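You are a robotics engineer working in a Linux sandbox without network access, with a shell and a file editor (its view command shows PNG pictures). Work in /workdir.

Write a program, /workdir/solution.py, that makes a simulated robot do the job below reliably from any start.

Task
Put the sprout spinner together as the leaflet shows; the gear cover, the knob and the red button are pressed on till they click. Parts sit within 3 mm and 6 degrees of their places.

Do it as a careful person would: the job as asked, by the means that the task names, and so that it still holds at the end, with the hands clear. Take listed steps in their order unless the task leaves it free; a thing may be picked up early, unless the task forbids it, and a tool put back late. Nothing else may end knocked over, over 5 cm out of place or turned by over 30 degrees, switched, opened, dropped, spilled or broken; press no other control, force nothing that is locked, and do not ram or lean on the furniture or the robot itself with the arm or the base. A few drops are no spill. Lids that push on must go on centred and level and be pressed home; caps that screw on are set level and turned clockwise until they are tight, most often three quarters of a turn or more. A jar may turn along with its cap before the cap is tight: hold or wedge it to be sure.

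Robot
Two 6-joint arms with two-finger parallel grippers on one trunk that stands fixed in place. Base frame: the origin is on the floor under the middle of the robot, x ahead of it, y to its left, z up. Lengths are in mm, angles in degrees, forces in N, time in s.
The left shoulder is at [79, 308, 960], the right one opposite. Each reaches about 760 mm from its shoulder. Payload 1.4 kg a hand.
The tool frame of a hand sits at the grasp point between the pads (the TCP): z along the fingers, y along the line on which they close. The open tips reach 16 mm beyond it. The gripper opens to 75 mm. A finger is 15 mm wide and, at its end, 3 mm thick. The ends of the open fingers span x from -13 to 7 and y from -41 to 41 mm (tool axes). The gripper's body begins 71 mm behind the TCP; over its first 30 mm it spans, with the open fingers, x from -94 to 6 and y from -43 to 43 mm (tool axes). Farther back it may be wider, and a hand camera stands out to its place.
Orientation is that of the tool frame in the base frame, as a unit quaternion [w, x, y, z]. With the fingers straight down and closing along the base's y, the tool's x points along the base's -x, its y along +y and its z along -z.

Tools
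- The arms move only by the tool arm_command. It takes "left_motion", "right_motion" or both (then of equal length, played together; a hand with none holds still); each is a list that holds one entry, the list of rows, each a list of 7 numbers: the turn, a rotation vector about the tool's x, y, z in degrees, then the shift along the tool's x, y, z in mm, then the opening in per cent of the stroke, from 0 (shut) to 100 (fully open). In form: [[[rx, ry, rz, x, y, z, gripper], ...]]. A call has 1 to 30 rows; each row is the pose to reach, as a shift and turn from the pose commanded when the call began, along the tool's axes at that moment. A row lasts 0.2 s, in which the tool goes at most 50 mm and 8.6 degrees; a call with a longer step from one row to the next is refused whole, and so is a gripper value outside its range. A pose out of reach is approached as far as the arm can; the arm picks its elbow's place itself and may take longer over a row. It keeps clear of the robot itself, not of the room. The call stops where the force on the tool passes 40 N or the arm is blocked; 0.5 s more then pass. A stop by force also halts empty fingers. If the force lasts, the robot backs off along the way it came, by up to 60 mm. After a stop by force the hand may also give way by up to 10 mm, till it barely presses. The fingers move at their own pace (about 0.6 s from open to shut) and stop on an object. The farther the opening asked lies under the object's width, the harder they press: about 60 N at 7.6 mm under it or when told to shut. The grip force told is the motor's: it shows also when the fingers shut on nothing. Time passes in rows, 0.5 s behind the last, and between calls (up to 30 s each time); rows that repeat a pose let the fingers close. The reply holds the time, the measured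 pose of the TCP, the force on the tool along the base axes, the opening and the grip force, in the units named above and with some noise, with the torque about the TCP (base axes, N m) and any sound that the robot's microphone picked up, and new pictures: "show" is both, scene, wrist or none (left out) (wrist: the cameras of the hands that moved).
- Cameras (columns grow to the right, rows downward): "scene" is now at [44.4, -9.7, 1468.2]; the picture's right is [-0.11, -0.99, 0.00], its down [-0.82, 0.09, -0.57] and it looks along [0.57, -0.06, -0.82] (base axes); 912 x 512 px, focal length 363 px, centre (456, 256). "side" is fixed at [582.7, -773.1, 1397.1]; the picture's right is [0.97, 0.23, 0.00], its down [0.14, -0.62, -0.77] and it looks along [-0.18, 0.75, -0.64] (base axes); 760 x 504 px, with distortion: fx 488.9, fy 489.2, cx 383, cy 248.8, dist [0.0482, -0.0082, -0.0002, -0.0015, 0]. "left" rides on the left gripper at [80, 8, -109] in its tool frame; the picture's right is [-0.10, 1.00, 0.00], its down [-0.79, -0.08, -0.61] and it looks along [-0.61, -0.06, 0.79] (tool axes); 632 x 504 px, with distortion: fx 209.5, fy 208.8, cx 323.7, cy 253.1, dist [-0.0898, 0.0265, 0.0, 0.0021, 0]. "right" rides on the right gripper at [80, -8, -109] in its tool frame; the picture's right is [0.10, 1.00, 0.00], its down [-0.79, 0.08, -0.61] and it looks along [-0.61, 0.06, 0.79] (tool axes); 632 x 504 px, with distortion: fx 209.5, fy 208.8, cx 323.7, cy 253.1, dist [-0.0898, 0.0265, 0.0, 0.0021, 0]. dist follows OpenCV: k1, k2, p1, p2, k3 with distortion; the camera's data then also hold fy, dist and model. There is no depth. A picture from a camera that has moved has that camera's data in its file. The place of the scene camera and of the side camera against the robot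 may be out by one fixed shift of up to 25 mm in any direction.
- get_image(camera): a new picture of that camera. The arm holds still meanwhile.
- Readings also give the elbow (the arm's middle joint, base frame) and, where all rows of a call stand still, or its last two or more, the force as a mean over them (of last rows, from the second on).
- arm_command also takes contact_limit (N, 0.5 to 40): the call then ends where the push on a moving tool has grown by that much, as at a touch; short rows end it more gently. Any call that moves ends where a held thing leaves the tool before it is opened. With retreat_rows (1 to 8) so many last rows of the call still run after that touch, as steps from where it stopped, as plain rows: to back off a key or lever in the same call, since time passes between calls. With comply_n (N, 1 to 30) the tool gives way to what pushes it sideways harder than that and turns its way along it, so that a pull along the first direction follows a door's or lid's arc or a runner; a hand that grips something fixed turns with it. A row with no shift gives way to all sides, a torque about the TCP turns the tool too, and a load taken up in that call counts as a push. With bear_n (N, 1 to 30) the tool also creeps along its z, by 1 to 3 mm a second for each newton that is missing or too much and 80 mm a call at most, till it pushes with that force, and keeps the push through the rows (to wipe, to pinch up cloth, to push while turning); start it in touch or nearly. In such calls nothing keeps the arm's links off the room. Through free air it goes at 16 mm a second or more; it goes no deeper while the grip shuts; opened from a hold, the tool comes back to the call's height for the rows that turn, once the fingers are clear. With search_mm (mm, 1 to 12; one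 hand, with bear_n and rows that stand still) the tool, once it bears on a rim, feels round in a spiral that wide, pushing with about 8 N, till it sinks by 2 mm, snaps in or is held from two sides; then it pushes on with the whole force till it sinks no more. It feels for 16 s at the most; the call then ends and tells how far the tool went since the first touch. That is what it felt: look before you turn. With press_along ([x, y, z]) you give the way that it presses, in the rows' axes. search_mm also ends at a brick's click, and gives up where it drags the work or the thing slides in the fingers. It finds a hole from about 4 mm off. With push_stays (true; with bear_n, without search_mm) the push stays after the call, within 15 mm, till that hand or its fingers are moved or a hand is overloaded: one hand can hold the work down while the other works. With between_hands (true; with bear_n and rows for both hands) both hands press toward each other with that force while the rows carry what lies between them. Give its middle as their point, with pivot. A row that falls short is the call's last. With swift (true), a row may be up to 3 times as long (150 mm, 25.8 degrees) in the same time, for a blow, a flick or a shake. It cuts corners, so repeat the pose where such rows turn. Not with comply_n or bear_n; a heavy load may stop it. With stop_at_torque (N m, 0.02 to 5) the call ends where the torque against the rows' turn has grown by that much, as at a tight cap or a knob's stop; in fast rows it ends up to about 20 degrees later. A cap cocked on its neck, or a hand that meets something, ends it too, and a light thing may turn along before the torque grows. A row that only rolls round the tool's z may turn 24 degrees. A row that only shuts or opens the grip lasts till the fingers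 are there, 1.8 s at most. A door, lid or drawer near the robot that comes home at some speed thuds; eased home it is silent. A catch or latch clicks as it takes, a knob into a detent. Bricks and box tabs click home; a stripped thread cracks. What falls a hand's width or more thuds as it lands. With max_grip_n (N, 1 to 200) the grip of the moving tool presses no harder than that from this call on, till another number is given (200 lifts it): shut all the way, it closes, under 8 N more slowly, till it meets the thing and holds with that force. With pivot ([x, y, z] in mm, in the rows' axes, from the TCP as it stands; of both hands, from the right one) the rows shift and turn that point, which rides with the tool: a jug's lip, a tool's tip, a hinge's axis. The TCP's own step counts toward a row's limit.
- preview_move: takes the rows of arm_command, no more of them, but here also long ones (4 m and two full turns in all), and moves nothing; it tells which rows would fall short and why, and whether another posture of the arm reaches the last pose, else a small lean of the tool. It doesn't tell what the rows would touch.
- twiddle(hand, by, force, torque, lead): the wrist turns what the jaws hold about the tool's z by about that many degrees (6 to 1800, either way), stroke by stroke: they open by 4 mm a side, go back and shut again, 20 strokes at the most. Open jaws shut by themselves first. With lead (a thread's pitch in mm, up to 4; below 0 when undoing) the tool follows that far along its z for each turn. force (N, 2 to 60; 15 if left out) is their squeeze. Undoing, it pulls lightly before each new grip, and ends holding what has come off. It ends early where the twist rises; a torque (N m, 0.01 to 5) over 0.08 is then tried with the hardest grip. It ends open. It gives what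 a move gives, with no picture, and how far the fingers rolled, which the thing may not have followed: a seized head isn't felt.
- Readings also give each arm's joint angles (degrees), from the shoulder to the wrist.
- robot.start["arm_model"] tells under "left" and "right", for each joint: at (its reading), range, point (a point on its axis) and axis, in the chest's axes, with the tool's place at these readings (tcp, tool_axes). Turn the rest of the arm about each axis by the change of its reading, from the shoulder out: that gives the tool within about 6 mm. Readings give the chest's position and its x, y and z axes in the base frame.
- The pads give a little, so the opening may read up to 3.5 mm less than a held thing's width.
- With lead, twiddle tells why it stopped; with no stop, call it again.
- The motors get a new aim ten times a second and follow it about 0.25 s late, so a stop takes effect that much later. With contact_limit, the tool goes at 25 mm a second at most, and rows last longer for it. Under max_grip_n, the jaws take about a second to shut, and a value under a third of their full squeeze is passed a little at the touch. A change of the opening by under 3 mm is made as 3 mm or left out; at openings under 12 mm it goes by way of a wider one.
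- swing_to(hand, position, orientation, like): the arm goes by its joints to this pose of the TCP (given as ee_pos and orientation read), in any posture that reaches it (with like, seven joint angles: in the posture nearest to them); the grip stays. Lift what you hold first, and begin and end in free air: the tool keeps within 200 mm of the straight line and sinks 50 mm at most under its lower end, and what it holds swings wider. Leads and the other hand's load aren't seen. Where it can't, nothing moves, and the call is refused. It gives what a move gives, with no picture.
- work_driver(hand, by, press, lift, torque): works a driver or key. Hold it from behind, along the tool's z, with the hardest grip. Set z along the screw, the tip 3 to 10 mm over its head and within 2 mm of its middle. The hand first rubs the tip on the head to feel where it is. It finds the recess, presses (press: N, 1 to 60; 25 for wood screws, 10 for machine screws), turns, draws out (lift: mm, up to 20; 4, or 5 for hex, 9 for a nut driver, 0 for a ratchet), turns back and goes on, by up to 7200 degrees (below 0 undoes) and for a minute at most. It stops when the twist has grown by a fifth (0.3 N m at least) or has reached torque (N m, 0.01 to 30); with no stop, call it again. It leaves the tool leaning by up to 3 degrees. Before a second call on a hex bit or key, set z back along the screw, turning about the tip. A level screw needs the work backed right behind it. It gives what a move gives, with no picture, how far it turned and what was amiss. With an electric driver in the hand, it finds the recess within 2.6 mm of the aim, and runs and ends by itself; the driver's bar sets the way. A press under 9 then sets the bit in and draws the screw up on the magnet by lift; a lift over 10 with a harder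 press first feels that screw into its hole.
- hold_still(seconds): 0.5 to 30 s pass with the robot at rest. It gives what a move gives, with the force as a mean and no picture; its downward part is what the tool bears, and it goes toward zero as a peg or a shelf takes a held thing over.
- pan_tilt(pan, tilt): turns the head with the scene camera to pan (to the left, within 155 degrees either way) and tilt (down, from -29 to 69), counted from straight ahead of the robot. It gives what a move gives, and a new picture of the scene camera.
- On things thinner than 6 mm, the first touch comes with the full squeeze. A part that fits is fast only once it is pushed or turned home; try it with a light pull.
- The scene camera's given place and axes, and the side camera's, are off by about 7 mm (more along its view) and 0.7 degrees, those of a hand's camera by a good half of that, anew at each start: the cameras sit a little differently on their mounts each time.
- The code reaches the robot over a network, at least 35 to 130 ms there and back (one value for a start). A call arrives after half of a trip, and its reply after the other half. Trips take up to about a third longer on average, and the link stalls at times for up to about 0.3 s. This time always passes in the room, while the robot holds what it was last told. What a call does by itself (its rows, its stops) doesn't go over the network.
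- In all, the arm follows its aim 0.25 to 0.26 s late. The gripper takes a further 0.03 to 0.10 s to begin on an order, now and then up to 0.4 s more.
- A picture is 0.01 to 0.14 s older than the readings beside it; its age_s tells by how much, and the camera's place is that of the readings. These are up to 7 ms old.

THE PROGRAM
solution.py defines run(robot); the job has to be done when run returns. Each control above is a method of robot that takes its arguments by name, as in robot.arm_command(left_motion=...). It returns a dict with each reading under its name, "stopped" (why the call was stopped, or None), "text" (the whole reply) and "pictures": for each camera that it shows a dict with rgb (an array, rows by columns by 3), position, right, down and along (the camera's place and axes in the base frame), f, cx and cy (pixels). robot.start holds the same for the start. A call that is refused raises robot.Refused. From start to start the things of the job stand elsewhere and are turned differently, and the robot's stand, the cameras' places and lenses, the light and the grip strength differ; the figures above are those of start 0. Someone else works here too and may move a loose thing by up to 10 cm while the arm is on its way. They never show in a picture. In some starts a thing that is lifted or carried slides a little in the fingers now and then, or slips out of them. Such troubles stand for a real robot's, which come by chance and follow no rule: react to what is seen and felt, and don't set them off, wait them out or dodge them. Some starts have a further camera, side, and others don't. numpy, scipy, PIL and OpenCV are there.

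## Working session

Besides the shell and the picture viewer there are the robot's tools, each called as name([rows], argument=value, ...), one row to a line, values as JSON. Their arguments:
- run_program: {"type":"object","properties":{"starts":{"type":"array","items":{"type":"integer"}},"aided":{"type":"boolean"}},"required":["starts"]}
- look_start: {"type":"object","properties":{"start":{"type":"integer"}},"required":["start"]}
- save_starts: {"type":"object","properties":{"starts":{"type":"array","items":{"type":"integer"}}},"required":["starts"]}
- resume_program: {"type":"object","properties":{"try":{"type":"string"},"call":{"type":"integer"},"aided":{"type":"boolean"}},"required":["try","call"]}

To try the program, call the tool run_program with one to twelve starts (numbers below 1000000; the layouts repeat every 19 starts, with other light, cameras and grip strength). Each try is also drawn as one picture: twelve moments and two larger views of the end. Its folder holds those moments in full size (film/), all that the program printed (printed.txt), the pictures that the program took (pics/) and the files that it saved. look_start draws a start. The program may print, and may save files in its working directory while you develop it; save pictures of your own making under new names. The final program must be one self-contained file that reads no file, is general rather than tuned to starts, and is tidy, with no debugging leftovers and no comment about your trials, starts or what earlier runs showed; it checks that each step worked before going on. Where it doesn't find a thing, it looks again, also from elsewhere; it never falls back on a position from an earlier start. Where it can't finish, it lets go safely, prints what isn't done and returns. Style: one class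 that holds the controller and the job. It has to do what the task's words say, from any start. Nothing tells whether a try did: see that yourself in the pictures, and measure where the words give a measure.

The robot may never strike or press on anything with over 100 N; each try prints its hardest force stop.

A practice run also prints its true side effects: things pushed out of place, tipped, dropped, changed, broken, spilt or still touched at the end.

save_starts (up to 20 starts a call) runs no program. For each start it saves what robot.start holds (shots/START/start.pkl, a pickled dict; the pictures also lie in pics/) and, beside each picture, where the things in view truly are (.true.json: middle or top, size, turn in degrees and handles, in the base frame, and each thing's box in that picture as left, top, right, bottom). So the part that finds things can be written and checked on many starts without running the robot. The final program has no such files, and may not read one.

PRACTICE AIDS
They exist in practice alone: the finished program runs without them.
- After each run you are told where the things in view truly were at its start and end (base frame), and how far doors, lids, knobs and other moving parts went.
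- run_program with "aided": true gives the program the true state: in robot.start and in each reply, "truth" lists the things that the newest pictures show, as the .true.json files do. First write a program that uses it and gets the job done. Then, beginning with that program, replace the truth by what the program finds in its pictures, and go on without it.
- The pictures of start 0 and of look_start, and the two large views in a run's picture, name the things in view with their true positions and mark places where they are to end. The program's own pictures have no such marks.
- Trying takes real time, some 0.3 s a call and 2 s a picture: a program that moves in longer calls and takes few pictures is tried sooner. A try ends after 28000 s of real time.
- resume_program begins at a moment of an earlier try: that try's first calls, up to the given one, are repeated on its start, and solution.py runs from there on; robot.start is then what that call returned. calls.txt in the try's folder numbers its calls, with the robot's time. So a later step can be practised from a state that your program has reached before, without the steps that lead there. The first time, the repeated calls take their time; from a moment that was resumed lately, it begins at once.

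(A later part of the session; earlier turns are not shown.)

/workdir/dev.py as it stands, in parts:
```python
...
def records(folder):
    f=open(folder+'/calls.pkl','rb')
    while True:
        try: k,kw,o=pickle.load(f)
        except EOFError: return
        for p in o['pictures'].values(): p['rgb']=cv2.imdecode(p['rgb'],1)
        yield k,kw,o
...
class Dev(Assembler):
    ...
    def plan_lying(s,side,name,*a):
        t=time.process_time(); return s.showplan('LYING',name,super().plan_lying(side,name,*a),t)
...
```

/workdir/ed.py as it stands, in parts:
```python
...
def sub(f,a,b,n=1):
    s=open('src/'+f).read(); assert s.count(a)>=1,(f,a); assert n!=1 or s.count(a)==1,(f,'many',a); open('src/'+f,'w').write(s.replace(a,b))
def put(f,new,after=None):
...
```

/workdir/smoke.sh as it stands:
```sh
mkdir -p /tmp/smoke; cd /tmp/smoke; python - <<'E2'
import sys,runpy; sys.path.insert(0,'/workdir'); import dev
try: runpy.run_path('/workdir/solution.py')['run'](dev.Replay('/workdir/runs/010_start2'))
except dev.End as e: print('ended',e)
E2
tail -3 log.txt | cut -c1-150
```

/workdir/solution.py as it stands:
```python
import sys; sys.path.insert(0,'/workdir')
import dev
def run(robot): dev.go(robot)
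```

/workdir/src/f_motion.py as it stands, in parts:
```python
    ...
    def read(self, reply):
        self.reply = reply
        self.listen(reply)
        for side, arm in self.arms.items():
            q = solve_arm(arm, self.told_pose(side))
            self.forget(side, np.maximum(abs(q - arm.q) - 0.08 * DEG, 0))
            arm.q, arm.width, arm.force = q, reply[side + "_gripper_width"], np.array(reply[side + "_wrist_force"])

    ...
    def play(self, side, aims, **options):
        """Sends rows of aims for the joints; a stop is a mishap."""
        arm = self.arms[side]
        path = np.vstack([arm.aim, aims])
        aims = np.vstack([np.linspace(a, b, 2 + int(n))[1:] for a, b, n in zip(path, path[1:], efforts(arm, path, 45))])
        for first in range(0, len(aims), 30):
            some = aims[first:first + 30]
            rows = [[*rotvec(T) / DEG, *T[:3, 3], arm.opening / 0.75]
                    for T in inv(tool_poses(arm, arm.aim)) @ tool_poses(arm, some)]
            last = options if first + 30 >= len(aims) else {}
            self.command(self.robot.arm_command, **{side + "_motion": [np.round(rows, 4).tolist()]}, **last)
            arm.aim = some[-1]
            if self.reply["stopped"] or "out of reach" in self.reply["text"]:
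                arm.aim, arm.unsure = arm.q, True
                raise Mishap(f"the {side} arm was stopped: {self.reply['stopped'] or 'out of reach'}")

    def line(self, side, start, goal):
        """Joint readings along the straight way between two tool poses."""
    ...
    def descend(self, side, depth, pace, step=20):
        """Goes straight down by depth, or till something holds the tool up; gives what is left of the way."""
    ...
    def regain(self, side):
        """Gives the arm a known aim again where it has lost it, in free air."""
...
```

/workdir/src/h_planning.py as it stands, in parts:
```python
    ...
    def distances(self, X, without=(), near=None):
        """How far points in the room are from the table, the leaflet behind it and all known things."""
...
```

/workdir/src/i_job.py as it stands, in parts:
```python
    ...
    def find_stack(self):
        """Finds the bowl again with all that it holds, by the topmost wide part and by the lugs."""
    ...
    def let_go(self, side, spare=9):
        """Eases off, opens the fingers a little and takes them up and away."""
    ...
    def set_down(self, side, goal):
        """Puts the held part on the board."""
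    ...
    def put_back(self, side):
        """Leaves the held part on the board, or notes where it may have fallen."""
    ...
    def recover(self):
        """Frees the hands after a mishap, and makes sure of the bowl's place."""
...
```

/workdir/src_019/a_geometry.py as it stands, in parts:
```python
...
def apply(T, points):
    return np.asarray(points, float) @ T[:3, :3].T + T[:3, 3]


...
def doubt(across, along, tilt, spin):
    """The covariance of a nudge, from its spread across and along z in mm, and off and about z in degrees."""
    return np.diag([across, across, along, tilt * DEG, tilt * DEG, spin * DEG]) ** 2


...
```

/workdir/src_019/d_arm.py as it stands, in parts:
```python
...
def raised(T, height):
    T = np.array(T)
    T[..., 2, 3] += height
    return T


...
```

```bash
cd /workdir && cat src/i_job.py
```

```text
    # ------------------------------------------------------------ finding the parts

    def get_ready(self):
        """Calibrates cameras and arms on the board, and notes where everything lies."""
        self.add("board", None, shift(520, 0, 750), doubt(90, 50, 0.01, 7))
        for side in SIDES:
            self.park(side, show="wrist")
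            self.calibrate_mount(side)
            self.grip(side, 45, show="wrist")
            self.calibrate_mount(side)
            self.arms[side].opening = 75
        for pan, tilt in ((0, 56), (0, 66), (20, 50), (-20, 50)):
            self.command(self.robot.pan_tilt, pan=pan, tilt=tilt)
            self.add("scene camera", None, make_view(self.reply["pictures"]["scene"]).told, doubt(16, 16, 0.8, 0.8))
            scene = self.shoot("scene")
            if self.find_board(scene):
                break
        else:
            raise Mishap("the board is not in sight")
        places = {}
        for name in sorted(self.parts, key=lambda name: -self.parts[name].spot[0]):
            place = self.spot(scene, name)
            if place is not None:
                places[name] = place
                self.add(name, "board", shift(*place - self.parts[name].centre), doubt(6, 6, 5, 5))
                self.known.add(name)
        for side, sign in SIDES.items():
            views, board = [], self.at("board")
            for x, y, z, yaw, pitch in ((-170, 330, 200, -5, 10), (-120, 260, 140, 20, 14), (-110, 110, 150, -30, 12)):
                self.travel(side, aimed(apply(board, (x, sign * y, z)), sign * yaw, pitch), show="wrist")
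                views.append(self.shoot(side))
                self.find_board(views[-1])
            for name, place in places.items():
                if (place[1] > 0) == (sign > 0) and self.parts[name].radius > 30:
                    self.identify(views, name, place)
            self.park(side)
        return True

    def side_for(self, point):
        """The nearest empty hand."""
        return list(self.arms)[(self.arm_distances(point) + [1e3 * bool(arm.held) for arm in self.arms.values()]).argmin()]

    def clear_other(self, side):
        self.park(next(other for other in SIDES if other != side))

    def view_from(self, side, *where, but=()):
        self.clear_other(side)
        self.arms[side].opening = 75
        self.travel(side, self.viewpoint(side, *where), show="wrist")
        return self.look(side, but)

    def view_twice(self, name, point, but):
        """Views of a part at a point in the board's frame, from two sides."""
        where = apply(self.at("board"), point)
        side = self.side_for(where)
        return [self.view_from(side, where, self.parts[name].radius, swing * SIDES[side], 42, 135, but=but) for swing in (30, -30)]

    def examine(self, name, point):
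        return self.identify(self.view_twice(name, point, (name,)), name, point)

    def read_square(self, name):
        """Looks closely from two sides at how a part's square is turned."""
        (height, slant), side, views = SQUARES[name], self.side_for(self.at(name)[:3, 3]), []
        for swing in (-22, 22):
            views.append(self.view_from(side, apply(self.at(name), height * UP), 12, swing * SIDES[side], slant, but=(name,)))
            self.track(views[-1], name)
        self.turn_by(views, name, self.parts[name].square)

    def overview(self, camera):
        if camera == "scene":
            for side in SIDES:
                self.park(side)
            return self.shoot(camera)
        self.clear_other(camera)
        sign = SIDES[camera]
        self.travel(camera, aimed(apply(self.at("board"), (-60, 230 * sign, 230)), -25 * sign, 0), show="wrist")
        return self.look(camera)

    def find(self, name):
        """Finds a loose part where it was last seen, or else anywhere on the table or on another part."""
        part, tried = self.parts[name], []
        if name in self.known:
            if self.examine(name, apply(self.at(name, "board"), part.centre)):
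                return
            self.known.discard(name)
        for camera in ("scene", "scene", *SIDES, "scene", *SIDES):
            view = self.overview(camera)
            place = self.spot(view, name, tried)
            if place is not None:
                tried.append(place)
                sight = place + np.outer(np.arange(210, 20, -3), unit(self.at(view.frame, "board")[:3, 3] - place))
                higher = sight[self.distances(apply(self.at("board"), sight)) < min(part.centre[2], 10)][:1]
                if any(self.examine(name, point) for point in [*higher[:part.tint != "white"], place]):
                    return
        raise Mishap(f"the {name} is not to be seen")

    def find_stack(self):
        """Finds the bowl again with all that it holds, by the topmost wide part and by the lugs."""
        stack = ["bowl", *self.placed]
        top = [name for name in stack if self.parts[name].radius > 55][-1]
        was, tried = self.at("bowl", "board"), []
        for camera in (None, "scene", *SIDES):
            place = apply(self.at(top, "board"), self.parts[top].centre)
            if camera:
                view = self.overview(camera)
                self.known -= set(stack)
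                place = self.spot(view, top, tried, self.at(top, "board")[2, 3])
                self.known |= set(stack)
                if place is None:
                    continue
                tried.append(place)
            self.add("bowl", "board", pose(was, (*place[:2], was[2, 3])), doubt(6, 0.3, 0.2, 3))
            views = self.view_twice(top, place, stack)
            if all([self.track(view, top) for view in views]):
                self.turn_by(views, "bowl", self.parts["bowl"].key)
                self.loosen("bowl", doubt(1, 0, 0, 2))
                self.stack_lost = not all([self.see_stack(view) for view in views])
                if not self.stack_lost:
                    return
        self.add("bowl", "board", was, doubt(2, 0.3, 0.2, 2))
        raise Mishap("the bowl is not to be seen")

    # ------------------------------------------------------------ handling a part

    def see_load(self, side, view):
        """Tracks the held part, which may have slid down or turned between the pads."""
        arm, tool = self.arms[side], self.at(side)
        name, pad = arm.held, apply(tool, PAD)
        axes = carry(self.at(name)[:3, 3] - pad) @ twice(tool)
        slip = axes @ np.diag([3, 0.6, 3, 2 * DEG, 8 * DEG, 2 * DEG]) ** 2 @ axes.T
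        if arm.width < arm.gripped / 2 - 1:
            return None
        fit = self.match(view, name)
        if not fit or not fit.good or fit.quality < 0.6 * arm.quality:
            camera, down = self.at(view.frame), tool[:3, 1] * tool[2, 1] - UP
            fits = [self.match(view, name, twice(camera).T @ slip @ twice(camera),
                               inv(camera) @ pose(rot(tool[:3, 1] * turn * DEG), pad + slide * down) @ shift(*-pad) @ self.at(name))
                    for turn in range(-45, 46, 15) for slide in (0, 7, 14, 21)]
            best = max((fit for fit in fits if fit and fit.good), key=lambda fit: fit.quality, default=None)
            if best and best.surprise > 16 and best.quality > 1.3 * (fit.quality if fit else 0) + 0.06:
                self.add(name, side, self.at(view.frame, side) @ best.T, twice(tool).T @ slip @ twice(tool))
        fit = self.track(view, name, slip)
        arm.quality = fit.quality if fit else arm.quality
        return fit

    def check_load(self, side, view):
        if not self.see_load(side, view):
            raise Mishap(f"the {self.arms[side].held} is not in the hand as it should be")

    def take(self, name, plan):
        side, hold, arm = plan.side, plan.hold, self.arms[plan.side]
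        self.clear_other(side)
        arm.opening = hold["opening"]
        self.travel(side, raised(self.at(name) @ hold["tool"], 26), show="wrist")
        if not self.track(self.look(side, but=(name,)), name, doubt(4, 0.3, 1, 4)):
            raise Mishap(f"the {name} is no longer where it was")
        self.settle(side, raised(self.at(name) @ hold["tool"], 15), PAD, 0.8)
        if not self.track(self.shoot(side), name):
            raise Mishap(f"the {name} is no longer where it was")
        goal = self.at(name) @ hold["tool"]
        if self.miss(side, raised(goal, 15), PAD) > 1.5:
            self.settle(side, raised(goal, 15), PAD, 0.8)
        if self.descend(side, self.at(side)[2, 3] - goal[2, 3], 3) > 3:
            self.lift(side, 25, 4)
            raise Mishap(f"the fingers met something on their way to the {name}")
        self.attach(name, side)
        self.grip(side, 0, show="wrist")
        arm.held, arm.hold, arm.gripped, arm.quality = name, hold, arm.width, 0.0
        if not -4.5 < arm.width - hold["width"] < 3:
            self.let_go(side)
            raise Mishap(f"the fingers did not close on the {name}")
        self.loosen(name, np.diag([0.5, 2, 0.3, 1.5 * DEG, 1 * DEG, 2 * DEG]) ** 2)
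        axes = twice(hold["tool"])
        self.assume(side, name, hold["tool"], axes @ np.diag([1e3, 0.4, 1e3, 3 * DEG, 1e3, 1e3]) ** 2 @ axes.T)
        self.see_load(side, self.shoot(side))
        self.lift(side, 18, 5, show="wrist")
        self.loosen(name, doubt(0.15, 0.15, 0.7, 0.7))
        self.check_load(side, self.shoot(side))

    def tool_for(self, side, T, height):
        """The tool pose at which the held part is this high over T, provided that its grip lets it get down to T."""
        arm = self.arms[side]
        tool = T @ self.at(side, arm.held)
        if slack(arm, self.joints(side, tool)) < -1.4 or self.room(side, tool[None], arm.width, load=False)[0] < -3:
            raise Mishap(f"the {arm.held} cannot get to its place in this grip")
        return raised(tool, height)

    def let_go(self, side, spare=9):
        """Eases off, opens the fingers a little and takes them up and away."""
        arm = self.arms[side]
        for _ in range(5):
            if self.overdrive(side) > 4 or arm.unsure and arm.force[2] > 3:
                self.glide(side, max(self.overdrive(side) - 2.5, 3) * UP, 2)
        name, arm.held = arm.held, None
        self.attach(name, "board")
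        self.grip(side, np.clip(arm.width + spare, 14, 75))
        self.lift(side, 28, 6)

    def set_down(self, side, goal):
        """Puts the held part on the board."""
        name = self.arms[side].held
        self.travel(side, self.tool_for(side, goal, 30), show="wrist")
        seen = self.see_load(side, self.look(side))
        if seen:
            self.settle(side, self.tool_for(side, goal, 12), PAD, 2.0)
        self.descend(side, self.at(name)[2, 3] - goal[2, 3] + (0.5 if seen else 10), 2.5, 7)
        self.let_go(side, 10 if goal[2, 2] > 0.99 else 16)
        self.loosen(name, doubt(1.5, 1.5, 3, 3))
        self.rest(name)

    def move(self, name, plan):
        if plan is None:
            raise Mishap(f"no way to take the {name}")
        self.take(name, plan)
        self.set_down(plan.side, plan.goal)

    def put_back(self, side):
        """Leaves the held part on the board, or notes where it may have fallen."""
        arm = self.arms[side]
        name, hold = arm.held, np.array([arm.hold])
        if arm.width > arm.gripped / 2 - 1:
            hold["tool"] = self.at(side, name)
            plan = self.plan_lying(side, name, hold)
            if plan:
                return self.set_down(side, plan.goal)
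            self.descend(side, 200, 4, 8)
            return self.let_go(side)
        T, arm.held = self.at(name), None
        fall = next(d for d in range(0, 900, 3) if self.distances(apply(raised(T, -d), self.parts[name].cloud), (name,)).min() < 1)
        self.add(name, "board", inv(self.at("board")) @ raised(T, -fall), doubt(5, 5, 5, 5))

    def recover(self):
        """Frees the hands after a mishap, and makes sure of the bowl's place."""
        for _ in range(4):
            try:
                if self.stack_lost:
                    self.stack_lost = False
                    self.find_stack()
                for side, arm in self.arms.items():
                    if arm.held in self.clicked:
                        self.let_go(side)
                    elif arm.held:
                        self.put_back(side)
                return
            except Mishap as mishap:
                print(mishap)

    def persist(self, tries, step, *arguments):
        """Repeats a step till it gives True."""
        for _ in range(tries):
            try:
                if step(*arguments):
                    return True
            except Mishap as mishap:
                print(mishap)
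                self.recover()
        return False

    # ------------------------------------------------------------ fitting a part

    def see_stack(self, view):
        """Tracks what is already put together, as far as it shows; False where it isn't in its place."""
        fits = [self.track(view, name) for name in ["lid"] * ("lid" in self.placed) + ["bowl"]]
        if not any(fit and fit.quality > 0.2 for fit in fits):
            return False
        for name in self.placed:
            if name != "lid" and HIDDEN_BY.get(name) not in self.placed:
                self.track(view, name, doubt(0.4, 0.4, 4, 10) if name == "crank" else None)
        return True

    def see_both(self, side):
        view = self.look(side, but=("bowl",))
        self.stack_lost = not self.see_stack(view)
        if self.stack_lost:
            raise Mishap("the bowl is no longer where it was")
        self.check_load(side, view)

    def height(self, name):
        """How high a part is over its seat."""
        return (self.at(name, SEATS[name].on) - SEATS[name].T)[2, 3]

    def sits(self, name, height=3.0):
        T = inv(SEATS[name].T) @ self.at(name, SEATS[name].on)
        lean = angle(T[:3, 2], UP) - 60 / self.parts[name].radius - SEATS[name].droop
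        return T[2, 3] < height and norm(T[:3, 3]) < height + 3 and lean < height

    def press_home(self, side, name):
        """Presses ever harder on a part till it clicks."""
        for force in (8, 14, 20, 27):
            if name not in self.clicked:
                self.press(side, force)
        return name in self.clicked

    def note_seated(self, name):
        place = SEATS[name]
        sag = shift(7) @ pose(rot([0, place.droop * DEG, 0])) @ shift(-7)
        self.add(name, place.on, place.T @ pose(rz(heading(self.at(name, place.on)[:, 0]))) @ sag,
                 doubt(0.3, 0.3, 0.3 + place.droop / 4, 2))

    def work_in(self, side, attempt):
        """Lowers the lined-up part, then twists, shoves and presses till it is home; False where it stays out."""
        name = self.arms[side].held
        place = SEATS[name]

        def twist():
            degrees = place.twist * (1 + min(attempt, 1))
            self.swivel(side, self.at(name)[:3, 3], degrees * np.sin(np.linspace(0, 2 * np.pi, 12 + int(0.75 * degrees))))

        def stir():
            self.stir(side, (self.at(place.on) @ place.T - self.at(name))[:3, 3], 2.5 + attempt / 2)

        def is_down(height):
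            self.sink(side)
            self.loosen("bowl", doubt(0.5, 0.01, 0.01, 0.4))
            self.loosen(name, doubt(0.2, 0.2, 1, 1))
            self.see_both(side)
            return self.sits(name, height)

        self.glide(side, -(self.height(name) - max(place.entry - 4, 0)) * UP, 1.5)
        down = is_down(1.5)
        for step in [twist] * bool(place.twist) + [lambda: self.press(side, 6), stir] + [twist] * bool(place.twist):
            if not down:
                step()
                down = name in self.clicked or is_down(place.down)
        return self.press_home(side, name) if down and place.click else down

    def point_crank(self, side):
        """Turns the crank, which the hand holds, till it points at the button's post as in the leaflet."""
        off = wrap(180 - heading(self.at("crank", "lid")[:, 0]))
        if abs(off) > 2:
            self.attach("crank", side)
            self.swivel(side, self.at("large gear")[:3, 3], np.linspace(0, off, 6 + int(abs(off) / 2)))
            self.attach("crank", side if self.arms[side].held == "crank" else "large gear")

    def insert(self, side, planned):
        """Lines the held part up over its seat, works it in and leaves it there."""
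        arm = self.arms[side]
        name, place = arm.held, SEATS[arm.held]

        def above(height):
            seat = max((T for T, _ in self.seats(name)), key=lambda T: T[:3, 0] @ planned[:3, 0])
            return self.tool_for(side, seat, height)

        self.travel(side, above(place.entry + 22), show="wrist")
        for attempt in range(3):
            self.see_both(side)
            for _ in range(3):
                point = self.at(name, side)[:3, 3]
                self.settle(side, above(place.entry + 4), point, 0.35)
                self.see_both(side)
                if self.miss(side, above(0), point) < 0.6:
                    break
            if self.work_in(side, attempt):
                break
            self.lift(side, place.entry + 10 - self.height(name), 3)
            self.regain(side)
        else:
            raise Mishap(f"the {name} does not go onto its seat")
        if name in ("crank", "knob"):
            self.point_crank(side)
        self.let_go(side)
        self.note_seated(name)

    def check_seated(self, side, name):
        point = apply(self.at(name), self.parts[name].centre)
        view = self.view_from(side, point, max(self.parts[name].radius, 35), 0, 45, but=("bowl",))
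        self.see_stack(view)
        return self.track(view, name, doubt(2, 4, 4, 4)) and self.sits(name)

    # ------------------------------------------------------------ the steps

    def bring_bowl(self, shifted):
        """Works toward a place for the bowl where both arms reach it from above; True once it stands there."""
        self.find("bowl")
        now, awkward = self.arm_distances(self.at("bowl")[:3, 3]).max(), self.cover_cost(self.at("bowl")) > 6
        light = [name for name in sorted(self.known) if self.parts[name].radius < 60 and shifted.count(name) < 2]
        spots, margin = self.free_spots("bowl", 58, without=light)
        apart = {name: norm(apply(self.at(name), self.parts[name].hull)[:, :2] - spots[:, None, :2]).min(1) for name in light}
        reach, edge = self.arm_distances(spots).max(0), apply(inv(self.at("board")), spots)[:, 0] < 65 - BOARD[0]
        best = (np.maximum(reach - 490, 0) ** 2 / 400 + 1.5 * edge + 1e3 * (margin < 8)
                + sum(2 * (distance < 100) for distance in apart.values())).argmin()
        if now < max(532, reach[best] + 15) and not awkward or margin[best] < 8:
            return True
        bowls = np.array([pose(rz(spin), spots[best]) for spin in range(0, 360, 15)])
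        goals = list(zip(bowls, 2 * self.cover_cost(bowls)))
        in_the_way = [name for name in light if apart[name][best] < 100]
        plan = None if in_the_way else self.plan("bowl", goals)
        if plan:
            in_the_way = [name for name in light if apart[name][best] < 150 and self.boxed_in(name, plan.goal)]
        for name in in_the_way:
            shifted.append(name)
            self.find(name)
            self.move(name, self.plan_detour(name, [], avoid=spots[best]))
        if not in_the_way:
            self.move("bowl", plan or self.plan_detour("bowl", goals))
        return False

    def fit(self, name):
        """Puts a part on its seat, or first down on the board where the grip has to change; True once it sits."""
        if name not in self.clicked:
            self.find(name)
        if name in self.clicked or not SEATS[name].click and self.sits(name):
            self.note_seated(name)
            return True
        if name in TURNED_AS and norm(self.at(name, "bowl")[:2, 3]) > 110:
            self.read_square(TURNED_AS[name])
        if name in SQUARES:
            self.read_square(name)
        goals = self.seats(name)
        plan = self.plan(name, goals)
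        if plan is None or plan.cost > 9:
            detour = self.plan_detour(name, goals)
            if plan is None or detour and detour.cost + 4 < plan.cost:
                self.move(name, detour)
                return False
        self.take(name, plan)
        self.insert(plan.side, plan.goal)
        if not SEATS[name].click and not self.check_seated(plan.side, name):
            raise Mishap(f"the {name} does not seem to sit right")
        return True

    def withdraw(self):
        for side, arm in self.arms.items():
            if arm.held:
                self.let_go(side)
            self.park(side)
        return True

    def run(self):
        if self.persist(3, self.get_ready):
            self.persist(12, self.bring_bowl, [])
            if "bowl" in self.known:
                self.assemble()
        self.persist(3, self.withdraw)
        for name in list(SEATS)[len(self.placed):]:
            print(f"not done: the {name} is not on its seat")

    def assemble(self):
        for name in list(SEATS)[len(self.placed):]:
            if not self.persist(12, self.fit, name):
                return
            self.placed.append(name)


def run(robot):
    Assembler(robot).run()
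```

```bash
cd /workdir && cat tsim.py | head -80 && cat dev.py && cat core.py && cat lg.sh
```

```text
"planner-only simulation from true poses"
from viz import *
from lib0 import load,truth,BC
class Sim(Assembler):
    def __init__(s,n):
        super().__init__(Record(start=load(n))); t=truth(n); s.out=[]
        s.add('board',None,shift(*BC[n],755.7),0)
        for name,p in s.parts.items():
            if NAMES[name] not in t: s.out.append('MISSING '+name); continue
            g=t[NAMES[name]]; best=None
            for az in (range(0,360,5) if g['tilt'] else [0]):
                R=rot(rz(az)[:,0]*g['tilt']*DEG)@rz(g['yaw']+(180 if name=='lid' and 0 else 0))
                if g['tilt']: R=rz(g['yaw']-heading(R[:,0]))@R
                T=pose(R,g['centre']-R@p.centre); X=apply(T,p.cloud); Y=X-(*BC[n],755.7)
                pen=np.maximum(np.minimum(-Y[:,2],(BOARD[:2]-abs(Y[:,:2])).min(1)),0).max()+abs(min(X[:,2].min()-740,X[:,2].min()-755.7,key=abs))
                if best is None or pen<best[0]: best=pen,T
            s.add(name,'board',inv(s.at('board'))@best[1],0); s.known.add(name)
            if not g['tilt']: s.nodes[name].value[2,3]=0 if s.nodes[name].value[2,3]>-8 else -16
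    def find(s,name):
        w=apply(s.at(name),s.parts[name].centre); side=s.side_for(w)
        for sw in (30,-30): s.viewpoint(side,w,s.parts[name].radius,sw*SIDES[side],42,135)
    def read_square(s,n): pass
    def take(s,name,plan): s.cur=name; s.out.append('%s:%s%.0f'%(name[:7],plan.side[0],plan.cost))
    def set_down(s,side,goal): s.add(s.cur,'board',inv(s.at('board'))@goal,0); s.out[-1]+='>t%.0f'%angle(goal[:3,2],UP)
    def insert(s,side,goal): s.add(s.cur,'board',inv(s.at('board'))@goal,0); s.note_seated(s.cur)
    def check_seated(s,*a): return True
    def persist(s,n,step,*a):
        for _ in range(n):
            try:
                if step(*a): return True
            except Mishap as m: s.out.append('!! '+str(m)); return False
if __name__=='__main__':
    for n in map(int,sys.argv[1:]):
        t=time.time(); A=Sim(n); A.persist(10,A.bring_bowl,[]); A.out.append('@%.0f y%.0f'%(A.arm_distances(A.at('bowl')[:3,3]).max(),heading(A.at('bowl')[:,0]))); A.assemble(); print(n,' '.join(A.out),'%.0fs'%(time.time()-t),flush=True)
"dev wrapper: logs replies and belief; not part of the final program"
import os,sys,time,pickle,copy,traceback,json
os.environ['OMP_NUM_THREADS']=os.environ['OPENBLAS_NUM_THREADS']='1'
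import core; from core import *
NAMES={'bowl':'spinner bowl','basket':'spinner basket','plate':'drive plate','lid':'spinner lid','small gear':'small gear','large gear':'large gear','gear cover':'gear cover','crank':'spinner crank','knob':'crank knob','button':'brake button','board':'spinner board'}
D6=np.r_[1,1,1,[1/DEG]*3]
def ps(T): return '(%.1f %.1f %.1f y%.1f t%.1f)'%(*T[:3,3],heading(T[:3,0]),angle(T[:3,2],UP))
class Tap:
    def __init__(s,r,log): s.r=r; s.start=vars(r).get('first',r.start); s.n=vars(r).get('n0',0); s.f=open('calls.pkl','wb'); s.Refused=r.Refused; s.log=log; s.keep('start',{'n0':s.n},s.start)
    def keep(s,k,kw,o):
        o=dict(o); o['pictures']={c:{**p,'rgb':cv2.imencode('.png',p['rgb'],[cv2.IMWRITE_PNG_COMPRESSION,1])[1]} for c,p in (o.get('pictures') or {}).items()}
        pickle.dump((k,kw,o),s.f); s.f.flush()
    def __getattr__(s,k):
        def f(**kw):
            o=getattr(s.r,k)(**kw); s.n+=1; s.keep(k,kw,o)
            s.truth={t['name']:t for t in o['truth']} if o.get('truth') else vars(s).get('truth',{})
            extra=[l for l in o['text'].split('\n') if l and not l.startswith(('t:','left_','right_','chest','head pan','left joints','right joints','stops so far','taken','truth'))]
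            if extra or o['stopped']: s.log('   !!',o['stopped'],extra)
            return o
        return f
def records(folder):
    f=open(folder+'/calls.pkl','rb')
    while True:
        try: k,kw,o=pickle.load(f)
        except EOFError: return
        for p in o['pictures'].values(): p['rgb']=cv2.imdecode(p['rgb'],1)
        yield k,kw,o
class End(BaseException): pass
class Replay:
    Refused=RuntimeError
    def __init__(s,folder): s.it=records(folder); s.start=next(s.it)[2]; s.n=0
    def __getattr__(s,k):
        def f(**kw):
            r=next(s.it,None); s.n+=1
            if r is None or r[0]!=k: raise End('%d %s'%(s.n,k))
            return r[2]
        return f
class Enough(BaseException): pass
class Dev(Assembler):
    hold={'tool':np.eye(4)}
    def __init__(s,robot,out='log.txt',tap=True):
        s.out=open(out,'w'); s.robot=robot=Tap(robot,s.log) if tap else robot; s.t0=time.process_time(); s.depth=0; s.snaps=open('snaps.pkl','wb') if tap else None
        super().__init__(robot); core.print=s.say
    def log(s,*a): print('%3d'%s.robot.n,*a,file=s.out,flush=True)
    limit=12
    def say(s,*a):
        s.log('>>>',*a); print(s.robot.n,*a); s.limit-=1
        if s.limit==0: raise Enough()
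    def state(s):
        return copy.deepcopy(dict(P=s.P.astype(np.float32).astype(float),nodes=s.nodes,known=s.known,placed=s.placed,white=s.white,arms=s.arms,clicked=s.clicked))
    def dump(s,tag,**k):
        if s.snaps: pickle.dump(dict(tag=tag,n=s.robot.n,state={**s.state(),'P':s.P},**k),s.snaps); s.snaps.flush()
    def shoot(s,c):
        v=super().shoot(c); v.n=s.robot.n; s.dump('view',camera=c,frame=v.frame); return v
    def track(s,v,name,slip=None):
        before=s.at(name,v.frame); s._fits=[]; f=super().track(v,name,slip)
        if not s.depth:
            s.log('     track',v.side,name,'OK' if f else 'NO',' | '.join('-' if not g else 'q%.2f c%.2f s%.0f d%s'%(g.quality,g.cover,g.surprise,np.round(gap(g.T,before)*D6,1)) for g in s._fits))
        return f
    def match(s,*a):
        f=super().match(*a)
        if hasattr(s,'_fits'): s._fits.append(f and copy.copy(f))
        return f
    def calibrate_mount(s,side):
        f=super().calibrate_mount(side); s.log('mount',side,round(f.quality,2),s.nodes[side+' camera'].value[:3,3])
    def find_board(s,v):
        r=super().find_board(v); s.log('board',v.side,r,ps(s.at('board')),s.joint_errors(v.side)/DEG if v.side in SIDES else ''); return r
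    def spot(s,v,name,*a):
        p=super().spot(v,name,*a); s.log('spot',name,None if p is None else apply(s.at('board'),p).round()); return p
    def settle(s,side,goal,point,tol):
        n=s.robot.n; super().settle(side,goal,point,tol); s.log('   settle',s.robot.n-n,'miss %.2f'%s.miss(side,goal,point),'dz %.1f'%(s.at(side)-goal)[2,3],'lag',s.arms[side].lag/DEG)
    def rel(s,side):
        name=s.arms[side].held
        if name in SEATS and SEATS[name].on in s.known:
            T,J=s.relative(name,SEATS[name].on); return '%s sd %s'%(ps(inv(SEATS[name].T)@T),(np.sqrt(np.diag(J@s.P@J.T))*D6).round(1))
        return ''
    def glide(s,side,way,pace,**k):
        z=s.at(side)[2,3]; super().glide(side,way,pace,**k); s.log('   glide %.1f went %.1f'%(way[2],s.at(side)[2,3]-z),'over %.1f'%s.overdrive(side),'F',s.arms[side].force,s.rel(side).split(' sd')[0] if norm(s.at(side)[:2,3]-s.at('bowl')[:2,3])<90 else '')
    def descend(s,side,*a):
        r=super().descend(side,*a); s.log('   descend left %.1f'%r); return r
    def grip(s,side,o,**k):
        super().grip(side,o,**k); s.log('   grip',o,'w',s.arms[side].width,'f',s.reply[side+'_gripper_force'])
    def take(s,name,plan): s.log('TAKE',name); s.hold=plan.hold; s.dump('take',name=name,plan=plan); super().take(name,plan)
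    def insert(s,side,T): s.log('INSERT',s.arms[side].held); s.dump('insert',side=side,T=T); super().insert(side,T)
    def turn_by(s,views,name,mark):
        sq=mark is s.parts[name].square
        if sq: s.dump('square',name=name,views=[(v.n,v.side,v.frame) for v in views])
        sc=super().turn_by(views,name,mark); o=np.argsort(-sc)[:4]; s.log('   square' if sq else '   spin',name,np.array(mark[1])[o],sc[o].round(3),ps(s.at(name)))
    def identify(s,views,name,place):
        s.dump('identify',name=name,place=place,views=[(v.n,v.side,v.frame) for v in views])
        s.depth+=1; t=time.process_time(); r=super().identify(views,name,place); s.depth-=1
        s.log('IDENT',name,round(r,2),ps(s.at(name)) if r else '','%.1fs'%(time.process_time()-t)); return r
    def showplan(s,tag,name,p,t):
        if p:
            H=s.at(name)@p.hold['tool']; E=p.goal@p.hold['tool']
            s.log(tag,name,p.side,'cost %.1f'%p.cost,'pitch %.0f/%.0f yaw %.0f/%.0f'%(angle(H[:3,2],-UP),angle(E[:3,2],-UP),heading(H[:3,1])-90,heading(E[:3,1])-90),'w',p.hold['width'],'to',ps(p.goal),'%.1fs'%(time.process_time()-t))
        else: s.log(tag,name,None)
        return p
    def plan(s,name,goals,**k):
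        t=time.process_time(); s.dump('plan',name=name); return s.showplan('PLAN',name,super().plan(name,goals,**k),t)
    def plan_lying(s,side,name,*a):
        t=time.process_time(); return s.showplan('LYING',name,super().plan_lying(side,name,*a),t)
    def swivel(s,side,axis,spins):
        super().swivel(side,axis,spins); s.log('   swivel %.0f %.0f'%(abs(spins).max(),spins[-1]),'over %.1f'%s.overdrive(side),s.rel(side).split(' sd')[0])
    def press(s,side,f):
        super().press(side,f); s.log('   press',f,sorted(s.clicked),'over %.1f'%s.overdrive(side),s.rel(side).split(' sd')[0])
    def stir(s,side,d,f):
        super().stir(side,d,f); s.log('   stir',d.round(1),f,'over %.1f'%s.overdrive(side),s.rel(side).split(' sd')[0])
    def regain(s,side):
        if s.arms[side].unsure:
            b=s.arms[side].aim-s.arms[side].q; super().regain(side); s.log('   regain',b/DEG,(s.arms[side].aim-s.arms[side].q)/DEG)
    def see_load(s,side,v):
        r=super().see_load(side,v)
        s.log('   load',s.arms[side].held,bool(r),(gap(s.at(s.arms[side].held,side),inv(s.hold['tool']))*D6).round(1),'w',s.arms[side].width,s.rel(side).split(' sd')[0] if norm(s.at(side)[:2,3]-s.at('bowl')[:2,3])<90 else ''); return r
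    def work_in(s,side,a):
        s.dump('work',side=side); n=s.robot.n; s.used=[]; name=s.arms[side].held; r=super().work_in(side,a); s.log('WORK',name,a,r,s.robot.n-n,'h %.1f'%s.height(name)); return r
    def check_seated(s,side,name):
        r=super().check_seated(side,name); s.log('SEATED',name,bool(r),ps(inv(SEATS[name].T)@s.at(name,SEATS[name].on)),'bowl',ps(s.at('bowl')))
        for k in ('lid','large gear','crank',name):
            t=vars(s.robot).get('truth',{}).get(NAMES[k]); t and s.log('   TRUE',{a:b for a,b in t.items() if a!='box'})
        return r
    def fit(s,name): s.log('FIT',name); s.dump('fit',name=name); return super().fit(name)
    def find_stack(s): s.log('STACK'); super().find_stack(); s.log('STACK found',ps(s.at('bowl')))
    def point_crank(s,side):
        a=heading(s.at('crank','lid')[:,0]); super().point_crank(side); s.log('   point %.1f -> %.1f'%(a,heading(s.at('crank','lid')[:,0])))
    def finish(s):
        import resource
        s.log('END',{k:ps(s.at(k)) for k in s.known},'cpu %.0f rss %.0f'%(time.process_time()-s.t0,resource.getrusage(0).ru_maxrss/1e3)); print('placed',len(s.placed),'calls',s.robot.n)
def go(robot,f=None):
    A=Dev(robot)
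    try: f(A) if f else A.run()
    except Enough: pass
    except Exception: A.limit=9; A.say(traceback.format_exc()[-700:])
    A.finish()
def snaps(folder):
    f=open(folder+'/snaps.pkl','rb')
    while True:
        try: yield pickle.load(f)
        except EOFError: return
class Again:
    def __init__(s,r,first,n): s.r=r; s.first=first; s.n0=n
    def __getattr__(s,k): return getattr(s.r,k)
def resume(robot,cases):
    "cases: {(folder,n): f(A,snap)}; picks the one whose reply is robot.start"
    for (folder,n),f in cases.items():
        folder='/workdir/runs/'+folder; it=records(folder); _,kw,first=next(it); o=None
        for k,(_,_,r) in enumerate(it,kw.get('n0',0)+1):
            if 'left_ee_pos' in r: o=r
            if k==n: last=r; break
        if 'left_ee_pos' in robot.start and norm(np.subtract(o['left_ee_pos']+o['right_ee_pos'],robot.start['left_ee_pos']+robot.start['right_ee_pos']))<6 or 'left_ee_pos' not in robot.start: break
    else: raise SystemExit('no case')
    A=Dev(Again(robot,first,n)); S=list(snaps(folder)); sn=([x for x in S if x['n']==n] or [x for x in S if x['n']==n+1][:1])[-1]
    for k,v in sn['state'].items(): setattr(A,k,v)
    A.hold=next((a.hold for a in A.arms.values() if a.held and hasattr(a,'hold')),A.hold)
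    A.reply={**o,**robot.start}; A.read(A.reply); A.views=[]
    try: f(A,sn)
    except Enough: pass
    except Exception: A.limit=9; A.say(traceback.format_exc()[-700:])
    A.finish()
import glob
_src=''.join(open(_f).read() for _f in sorted(glob.glob('/workdir/src/*.py')))
import linecache; linecache.cache['all.py']=(len(_src),None,_src.splitlines(True),'all.py')
exec(compile(_src,'all.py','exec'))
np.set_printoptions(suppress=True,linewidth=200,precision=2)
# lg.sh RUN START from to [pattern to drop]
awk -v a=$3 -v b=$4 '$1>=a && $1<=b' runs/$1_start$2/log.txt | grep -v -E "${5:-track|spin}" | sed 's/  */ /g; s/ lag .*//' | cut -c1-${W:-150}
```

```bash
cd /workdir && (timeout 560 python tsim.py 0 1 2 3 4 5 6 7 8 9 > a.out 2>&1 &  timeout 560 python tsim.py 10 11 12 13 14 15 16 17 18 > b.out 2>&1; wait); cut -c1-260 a.out b.out | head -60
```

```text
0 bowl:r1>t0 @518 y-30 basket:l12>t0 basket:l4 plate:l0 lid:r6 small g:r0 large g:r0 gear co:l1 crank:r1 knob:r1 button:l6 11s
1 small g:r1>t0 bowl:r0>t0 @510 y-45 basket:l3 plate:l0 lid:r0 small g:r0 large g:r0 gear co:r4 crank:r0 knob:r0 button:l0 11s
2 gear co:l2>t0 bowl:l0>t0 @482 y-75 basket:l1 plate:l0 lid:r1 small g:l0 large g:r0 gear co:l0 crank:r0 knob:r0 button:l0 11s
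3 gear co:l1>t0 small g:l1>t0 bowl:l0>t0 @489 y-165 basket:l3 plate:l0 lid:r1 small g:l0 large g:r1 gear co:l1 crank:r1 knob:r0 button:l0 12s
4 small g:l1>t0 gear co:l4>t0 bowl:r0>t0 @518 y-30 basket:l7 plate:l0 lid:r0 small g:l0 large g:r1 gear co:l3>t0 gear co:l1 crank:r1 knob:r0 button:l0 13s
5 gear co:l2>t0 bowl:r0>t0 @487 y-90 basket:l4 plate:l0 lid:r4 small g:r0 large g:r0 gear co:l4 crank:r0 knob:r0 button:l4 10s
6 gear co:l2>t0 bowl:r0>t0 @495 y-75 basket:l4 plate:l0 lid:r1 small g:l2 large g:r0 gear co:l1 crank:r0 knob:r0 button:l3 9s
7 gear co:l1>t0 bowl:l0>t0 @489 y-165 basket:l3 plate:l0 lid:r1 small g:r0 large g:r1 gear co:l0 crank:r2 knob:r0 button:l1 10s
8 gear co:l0>t0 small g:r1>t0 bowl:l2>t0 @519 y-45 basket:l5 plate:l0 lid:r2 small g:r0 large g:r1 gear co:l1>t0 gear co:l1 crank:r1>t0 crank:r1 knob:r1 button:l3 17s
9 gear co:l2>t0 bowl:r0>t0 @489 y-75 basket:l4 plate:l0 lid:r1 small g:r0 large g:r0 gear co:l0 crank:r1 knob:r0 button:l1 10s
10 bowl:l1>t0 @529 y-75 basket:l5 plate:l0 lid:r1 small g:r1 large g:r1 gear co:l2>t0 gear co:l1 crank:r1 knob:r1 button:l3 11s
11 gear co:l1>t0 small g:r1>t0 bowl:l2>t0 @519 y-45 basket:l4 plate:l0 lid:r0 small g:r0 large g:r1 gear co:l1 crank:r1>t0 crank:r1 knob:r1 button:l3 14s
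12 gear co:l1>t0 bowl:r0>t0 @489 y15 basket:l4 plate:l0 lid:r1 small g:r0 large g:r0 gear co:l1 crank:r1 knob:r0 button:l1 9s
13 gear co:l1>t0 bowl:l2>t0 @519 y-45 basket:l5 plate:l0 lid:r0 small g:r0 large g:r1 gear co:l1 crank:r1>t0 crank:r1 knob:r1 button:l4 13s
14 bowl:l0>t0 @490 y-90 basket:l0 plate:l0 lid:r2 small g:r0 large g:r0 gear co:l0 crank:r1 knob:r1 button:l0 9s
15 gear co:l1>t0 bowl:l0>t0 @481 y-105 basket:l0 plate:l0 lid:r3 small g:r0 large g:r0 gear co:l0 crank:r0 knob:r0 button:l0 11s
16 gear co:l1>t0 bowl:l0>t0 @482 y-75 basket:l1 plate:l0 lid:r2 small g:r0 large g:r0 gear co:r1 crank:r0 knob:r0 button:l0 11s
17 gear co:l0>t0 small g:r1>t0 bowl:l2>t0 @519 y-45 basket:l5 plate:l0 lid:r0 small g:r0 large g:r1 gear co:l1>t0 gear co:l1 crank:r59>t45 crank:r7>t0 crank:r1 knob:r1 button:l3 21s
18 bowl:l0>t0 @473 y-165 basket:l0 plate:l0 lid:r1 small g:l0 large g:r0 gear co:l0 crank:r0 knob:r6 button:l0 10s
```

```bash
cd /workdir && cat runs/*/log.txt | grep '!!' | sed 's/^ *[0-9]* *//; s/[-0-9.]\+/N/g' | cut -c1-200 | sort | uniq -c | sort -rn | head -30; ls runs | tail -20; df -h . | tail -1
```

```text
    146 !! None ["left joints allow a turn about the tool's z of: [N, N]"]
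    119 !! None ["right joints allow a turn about the tool's z of: [N, N]"]
     26 !! None ['the left tool went since the first touch: [N, N, N]']
     22 !! stopped in row N (left hand): the arm was blocked; the commanded pose is now the measured one ['stopped in row N (left hand): the arm was blocked; the commanded pose is now the measured one']
     17 !! None ['the right tool went since the first touch: [N, N, N]']
     17 !! None ['heard: snap']
     11 !! None ['taken']
      6 !! stopped in row N (right hand): the arm was blocked (hand on something outside); the commanded pose is now the measured one ['stopped in row N (right hand): the arm was blocked (hand on something ou
      5 !! stopped in row N (right hand): the arm was blocked; the commanded pose is now the measured one ['stopped in row N (right hand): the arm was blocked; the commanded pose is now the measured one']
      4 !! None ["left joints allow a turn about the tool's z of: [N, N]", 'stops so far: N, the hardest at N N']
      3 !! None ["right joints allow a turn about the tool's z of: [N, N]", 'stops so far: N, the hardest at N N']
      2 !! stopped in row N (left hand): the force on the tool passed its limit at N N (the readings are from after the stop); the commanded pose is now the measured one ["left joints allow a turn about the t
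      2 !! None ['heard: thud']
      1 !! stopped in row N (right hand): the force on the tool passed its limit at N N (the readings are from after the stop); the commanded pose is now the measured one ['stopped in row N (right hand): the 
      1 !! stopped in row N (right hand): the force on the tool passed its limit at N N (the readings are from after the stop); the commanded pose is now the measured one ["right joints allow a turn about the
      1 !! stopped in row N (left hand): the held thing left the tool; the commanded pose is now the measured one ['stopped in row N (left hand): the held thing left the tool; the commanded pose is now the me
      1 !! stopped in row N (left hand): the force on the tool passed its limit at N N (the readings are from after the stop); the commanded pose is now the measured one ['stopped in row N (left hand): the fo
      1 !! None ['heard: thud, thud']
      1 !! None ["left hand out of reach, approached as far as the arm can: row N (row N: the arm can't take that pose from this posture; short by N mm and N degrees)"]
015_start27
015_start4
015_start5
015_start7
016_start5
017_start5
018_start5
019_start13
019_start16
019_start20
019_start22
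019_start23
019_start25
019_start28
019_start31
019_start36
019_start37
019_start38
019_start46
020_start31
/dev/vda        252G  7.4G   74G  10% /
```

```bash
cd /workdir && grep -n "left the tool" runs/*/log.txt | cut -c1-80; n=$(grep "left the tool" runs/019_start13/log.txt | awk '{print $1}' | head -1); W=170 bash lg.sh 019 13 $((n-12)) $((n+25)) 'track|spin|allow' | head -50
```

```text
runs/019_start13/log.txt:129: 62    !! stopped in row 4 (left hand): the held th
runs/019_start13/log.txt:130: 62 >>> the left arm was stopped: stopped in row 4 
 50 grip 0 w 3.4 f 55.8
 50 load bowl True [-4.1 1. -0.5 0. -1.1 2.8] w 3.4 
 51 glide 22.0 went 7.8 over -13.2 F [-0.4 1.2 -2.7] 
 52 glide 5.0 went 2.8 over -15.4 F [-0.3 -0.3 -2.5] 
 53 glide 5.0 went 5.1 over -15.3 F [ 1. -0.3 -2.5] 
 53 load bowl True [-3.8 0.7 -0.8 0.2 -0.7 2.9] w 3.4 
 54 load bowl True [ 5.8 2.9 -5.5 -1.2 6. 4. ] w 2.2 
 60 settle 6 miss 5.97 dz 8.3
 61 glide -16.9 went -11.6 over 5.3 F [-6.5 -0.5 14.9] 
 62 !! stopped in row 4 (left hand): the held thing left the tool; the commanded pose is now the measured one ['stopped in row 4 (left hand): the held thing left the tool
 62 >>> the left arm was stopped: stopped in row 4 (left hand): the held thing left the tool; the commanded pose is now the measured one
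 63 regain [0. 0. 0. 0. 0. 0.] [ 0.04 -0.01 0.03 -0.01 0.01 0.04]
 66 IDENT bowl 0 1.3s
 68 spot bowl None
 69 spot bowl None
 70 !! None ['heard: thud']
 70 spot bowl [609. 375. 798.]
 72 IDENT bowl 0 0.8s
 74 spot bowl [515. 409. 798.]
 77 IDENT bowl 0.25 (518.3 401.1 754.1 y-55.4 t0.3) 0.9s
 77 PLAN bowl left cost 0.5 pitch 22/22 yaw -70/-45 w 3.0 to (484.0 -5.3 753.9 y-30.0 t0.0) 0.1s
 77 TAKE bowl
 82 settle 4 miss 0.82 dz 0.3
 85 settle 2 miss 0.67 dz -0.7
 86 glide -15.1 went -12.6 over 2.5 F [0.1 0.8 1. ] 
 87 glide -2.4 went -2.4 over 2.5 F [0.2 0.8 1.6] 
 87 descend left -0.8
```

```bash
cd /workdir && cat pv.py | head -30; python - <<'E'
from dev import *
for k,(c,kw,o) in enumerate(records('runs/019_start13')):
    if 53<=k<=72 and 'left_ee_pos' in o: print(k,c,np.round(o['left_ee_pos']),o['left_gripper_width'],o['left_gripper_force'],o['left_wrist_force'],list(o['pictures']))
    if k>72: break
E
```

```text
"pv.py RUN START name n1 n2 ... : views with overlay around a part (belief just after the call)"
from viz import *
def after(r,n):
    c=[x for x in r.S if x['n']>n]; return c[0] if c else r.S[-1]
def pics(folder,name,ns,size=320,m=1.6,raw=False,names=None):
    r=Run(folder); ims=[]
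    for n in ns:
        for sn in [x for x in r.S if x['tag']=='view' and x['n']==n]:
            v=r.view(n,sn['camera']); A=r.A
            for k in ['board']+([name] if name in A.known else []): A.track(v,k)
            T=A.at(name,v.frame); p=A.parts[name]; c=apply(T,p.centre); u=project(v,c); R=int(np.clip(m*p.radius*v.focal[0]/c[2],14,250))
            items=[] if raw else [(edges_of(A,v,k),(255,0,255) if k==name else (0,255,255)) for k in [name]+[k for k in (names or []) if k in A.known]]
            im=cv2.resize(overlay(v,items,size/(2*R),(int(u[0])-R,int(u[1])-R,int(u[0])+R,int(u[1])+R)),(size,size))
            ims.append(text(im[::-1,::-1] if v.hand else im,'%d %s'%(n,v.side)))
    return ims
if __name__=='__main__':
    a=sys.argv; o=dict(x.split('=') for x in a[4:] if '=' in x)
    ims=pics(f'runs/{a[1]}_start{a[2]}',a[3].replace('_',' '),[int(x) for x in a[4:] if '=' not in x],int(o.get('size',320)),float(o.get('m',1.6)),'raw' in o,o.get('with','').replace('_',' ').split(','))
    save('v/a.png',grid(ims,min(len(ims),int(o.get('c',4)))))
53 arm_command [492. 106. 843.] 3.4 55.7 [1.0, -0.3, -2.5] ['left']
54 arm_command [415. -22. 846.] 2.2 56.6 [-0.5, 1.5, 1.3] ['left']
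55 arm_command [416. -20. 846.] 2.2 56.3 [1.0, 1.5, 6.3] []
56 arm_command [406. -43. 845.] 1.9 56.2 [-1.7, 1.8, 7.0] []
57 arm_command [407. -44. 844.] 2.1 56.0 [-2.2, -0.4, 11.1] []
58 arm_command [407. -43. 843.] 1.9 55.9 [-6.8, 4.4, 10.2] []
59 arm_command [410. -38. 844.] 1.8 56.1 [-3.9, 2.2, 12.7] []
60 arm_command [408. -39. 842.] 1.9 56.0 [-2.7, 0.4, 13.3] []
61 arm_command [396. -49. 831.] 2.9 55.9 [-6.5, -0.5, 14.9] []
62 arm_command [402. -38. 789.] 0.0 40.7 [0.7, 1.9, -0.1] []
63 swing_to [402. -39. 789.] 0.0 40.8 [0.1, -0.6, 0.4] []
64 arm_command [ 395.  364. 1113.] 0.0 41.5 [0.4, -0.1, -1.2] []
65 arm_command [ 395.  364. 1113.] 0.0 41.3 [1.0, -0.6, -0.6] ['right']
66 arm_command [ 395.  364. 1112.] 0.0 41.0 [0.9, -0.4, -0.6] ['right']
67 arm_command [ 394.  365. 1112.] 0.0 40.4 [0.4, -0.1, -1.1] []
70 arm_command [491. 254. 874.] 0.0 41.0 [-3.0, 0.4, -0.2] ['left']
71 arm_command [592. 352. 872.] 75.0 0.1 [-0.2, 0.8, 0.3] ['left']
72 arm_command [590. 371. 876.] 75.0 0.1 [1.8, -0.1, -0.5] ['left']
```

```bash
cd /workdir && cat ed.py && cp -r src src_020 && python - <<'E'
from ed import *
sub('f_motion',"""                arm.aim, arm.unsure = arm.q, True
                raise""","""                arm.aim, arm.unsure = arm.q, True
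                if "left the tool" in str(self.reply["stopped"]):
                    arm.gripped = np.inf
                raise""")
put('i_job','''    def put_back(self, side, anyhow=False):
        """Leaves the held part on the board, or else right under the hand, or notes where it may have fallen."""
        arm = self.arms[side]
        name, hold = arm.held, np.array([arm.hold])
        hold["tool"] = self.at(side, name)
        if arm.width > arm.gripped / 2 - 1:
            plan = None if anyhow else self.plan_lying(side, name, hold)
            if plan:
                return self.set_down(side, plan.goal)
            self.regain(side)
            self.descend(side, self.at(name, "board")[2, 3] + 30, 4, 8)
        self.let_go(side, 16)
        T = self.at(name)
        fall = next(d for d in range(0, 900, 3) if self.distances(apply(raised(T, -d), self.parts[name].cloud), (name,)).min() < 1)
        self.add(name, "board", inv(self.at("board")) @ raised(T, -fall), doubt(5, 5, 5, 5))
''')
put('i_job','''    def recover(self):
        """Frees the hands after a mishap, and makes sure of the bowl's place."""
        for attempt in range(6):
            try:
                if self.stack_lost:
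                    self.stack_lost = False
                    self.find_stack()
                for side, arm in self.arms.items():
                    if arm.held in self.clicked:
                        self.let_go(side)
                    elif arm.held:
                        self.put_back(side, anyhow=attempt > 2)
                return
            except Mishap as mishap:
                print(mishap)
''')
E
cat > build.py <<'E'
import glob
src=''.join(open(f).read() for f in sorted(glob.glob('/workdir/src/*.py')))
open('/workdir/final.py','w').write(src)
print(len(src.splitlines()),'lines; longest',max(map(len,src.splitlines())))
E
python build.py; python -m pyflakes final.py 2>&1 | head; bash smoke.sh
```

```text
import re,textwrap
def sub(f,a,b,n=1):
    s=open('src/'+f).read(); assert s.count(a)>=1,(f,a); assert n!=1 or s.count(a)==1,(f,'many',a); open('src/'+f,'w').write(s.replace(a,b))
def put(f,new,after=None):
    "replace def by name (or add after def `after`)"
    s=open('src/'+f).read(); new=new.strip('\n')+'\n'; m=re.match(r'( *)def (\w+)\(',new); ind,name=m.groups()
    def span(name):
        m=re.search(r'^%sdef %s\(.*\n(?:(?:%s .*)?\n)*'%(ind,name,ind),s,re.M); assert m,(f,name)
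        return m.start(),m.start()+len(m.group().rstrip('\n'))+1
    if after: a,b=span(after); s=s[:b]+('\n' if ind else '\n\n')+new+s[b:]
    else: a,b=span(name); s=s[:a]+new+s[b:]
    open('src/'+f,'w').write(s)
def drop(f,name,ind='    '):
    s=open('src/'+f).read(); m=re.search(r'^%sdef %s\(.*\n(?:(?:%s .*)?\n)*'%(ind,name,ind),s,re.M); assert m,(f,name)
    open('src/'+f,'w').write(s[:m.start()]+s[m.end():])
1998 lines; longest 137
python3.13: No module named pyflakes
ended 15 swing_to
 12    spin bowl [-90 -86 -82  86] [0.15 0.14 0.13 0.12] (530.8 -27.9 754.4 y-90.1 t0.4)
 12 IDENT bowl 0.65 (531.5 -27.6 753.6 y-89.6 t0.1) 2.2s
 12 IDENT crank 0.43 (337.9 -342.8 753.4 y-4.2 t0.0) 0.2s
Traceback (most recent call last):
  File "<stdin>", line 2, in <module>
  File "/workdir/ed.py", line 3, in sub
    s=open('src/'+f).read(); assert s.count(a)>=1,(f,a); assert n!=1 or s.count(a)==1,(f,'many',a); open('src/'+f,'w').write(s.replace(a,b))
      ~~~~^^^^^^^^^^
FileNotFoundError: [Errno 2] No such file or directory: 'src/f_motion'
```

```bash
cd /workdir && python - <<'E'
from ed import *
sub('f_motion.py',"""                arm.aim, arm.unsure = arm.q, True
                raise""","""                arm.aim, arm.unsure = arm.q, True
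                if "left the tool" in str(self.reply["stopped"]):
                    arm.gripped = np.inf
                raise""") if 'arm.aim, arm.unsure = arm.q, True' in open('src/f_motion.py').read() else print('elsewhere')
E
grep -n "def play\|def put_back\|def recover\|def listen" src/*.py
```

```text
src/f_motion.py:8:    def listen(self, reply):
src/f_motion.py:27:    def play(self, side, aims, **options):
src/i_job.py:218:    def put_back(self, side):
src/i_job.py:233:    def recover(self):
```

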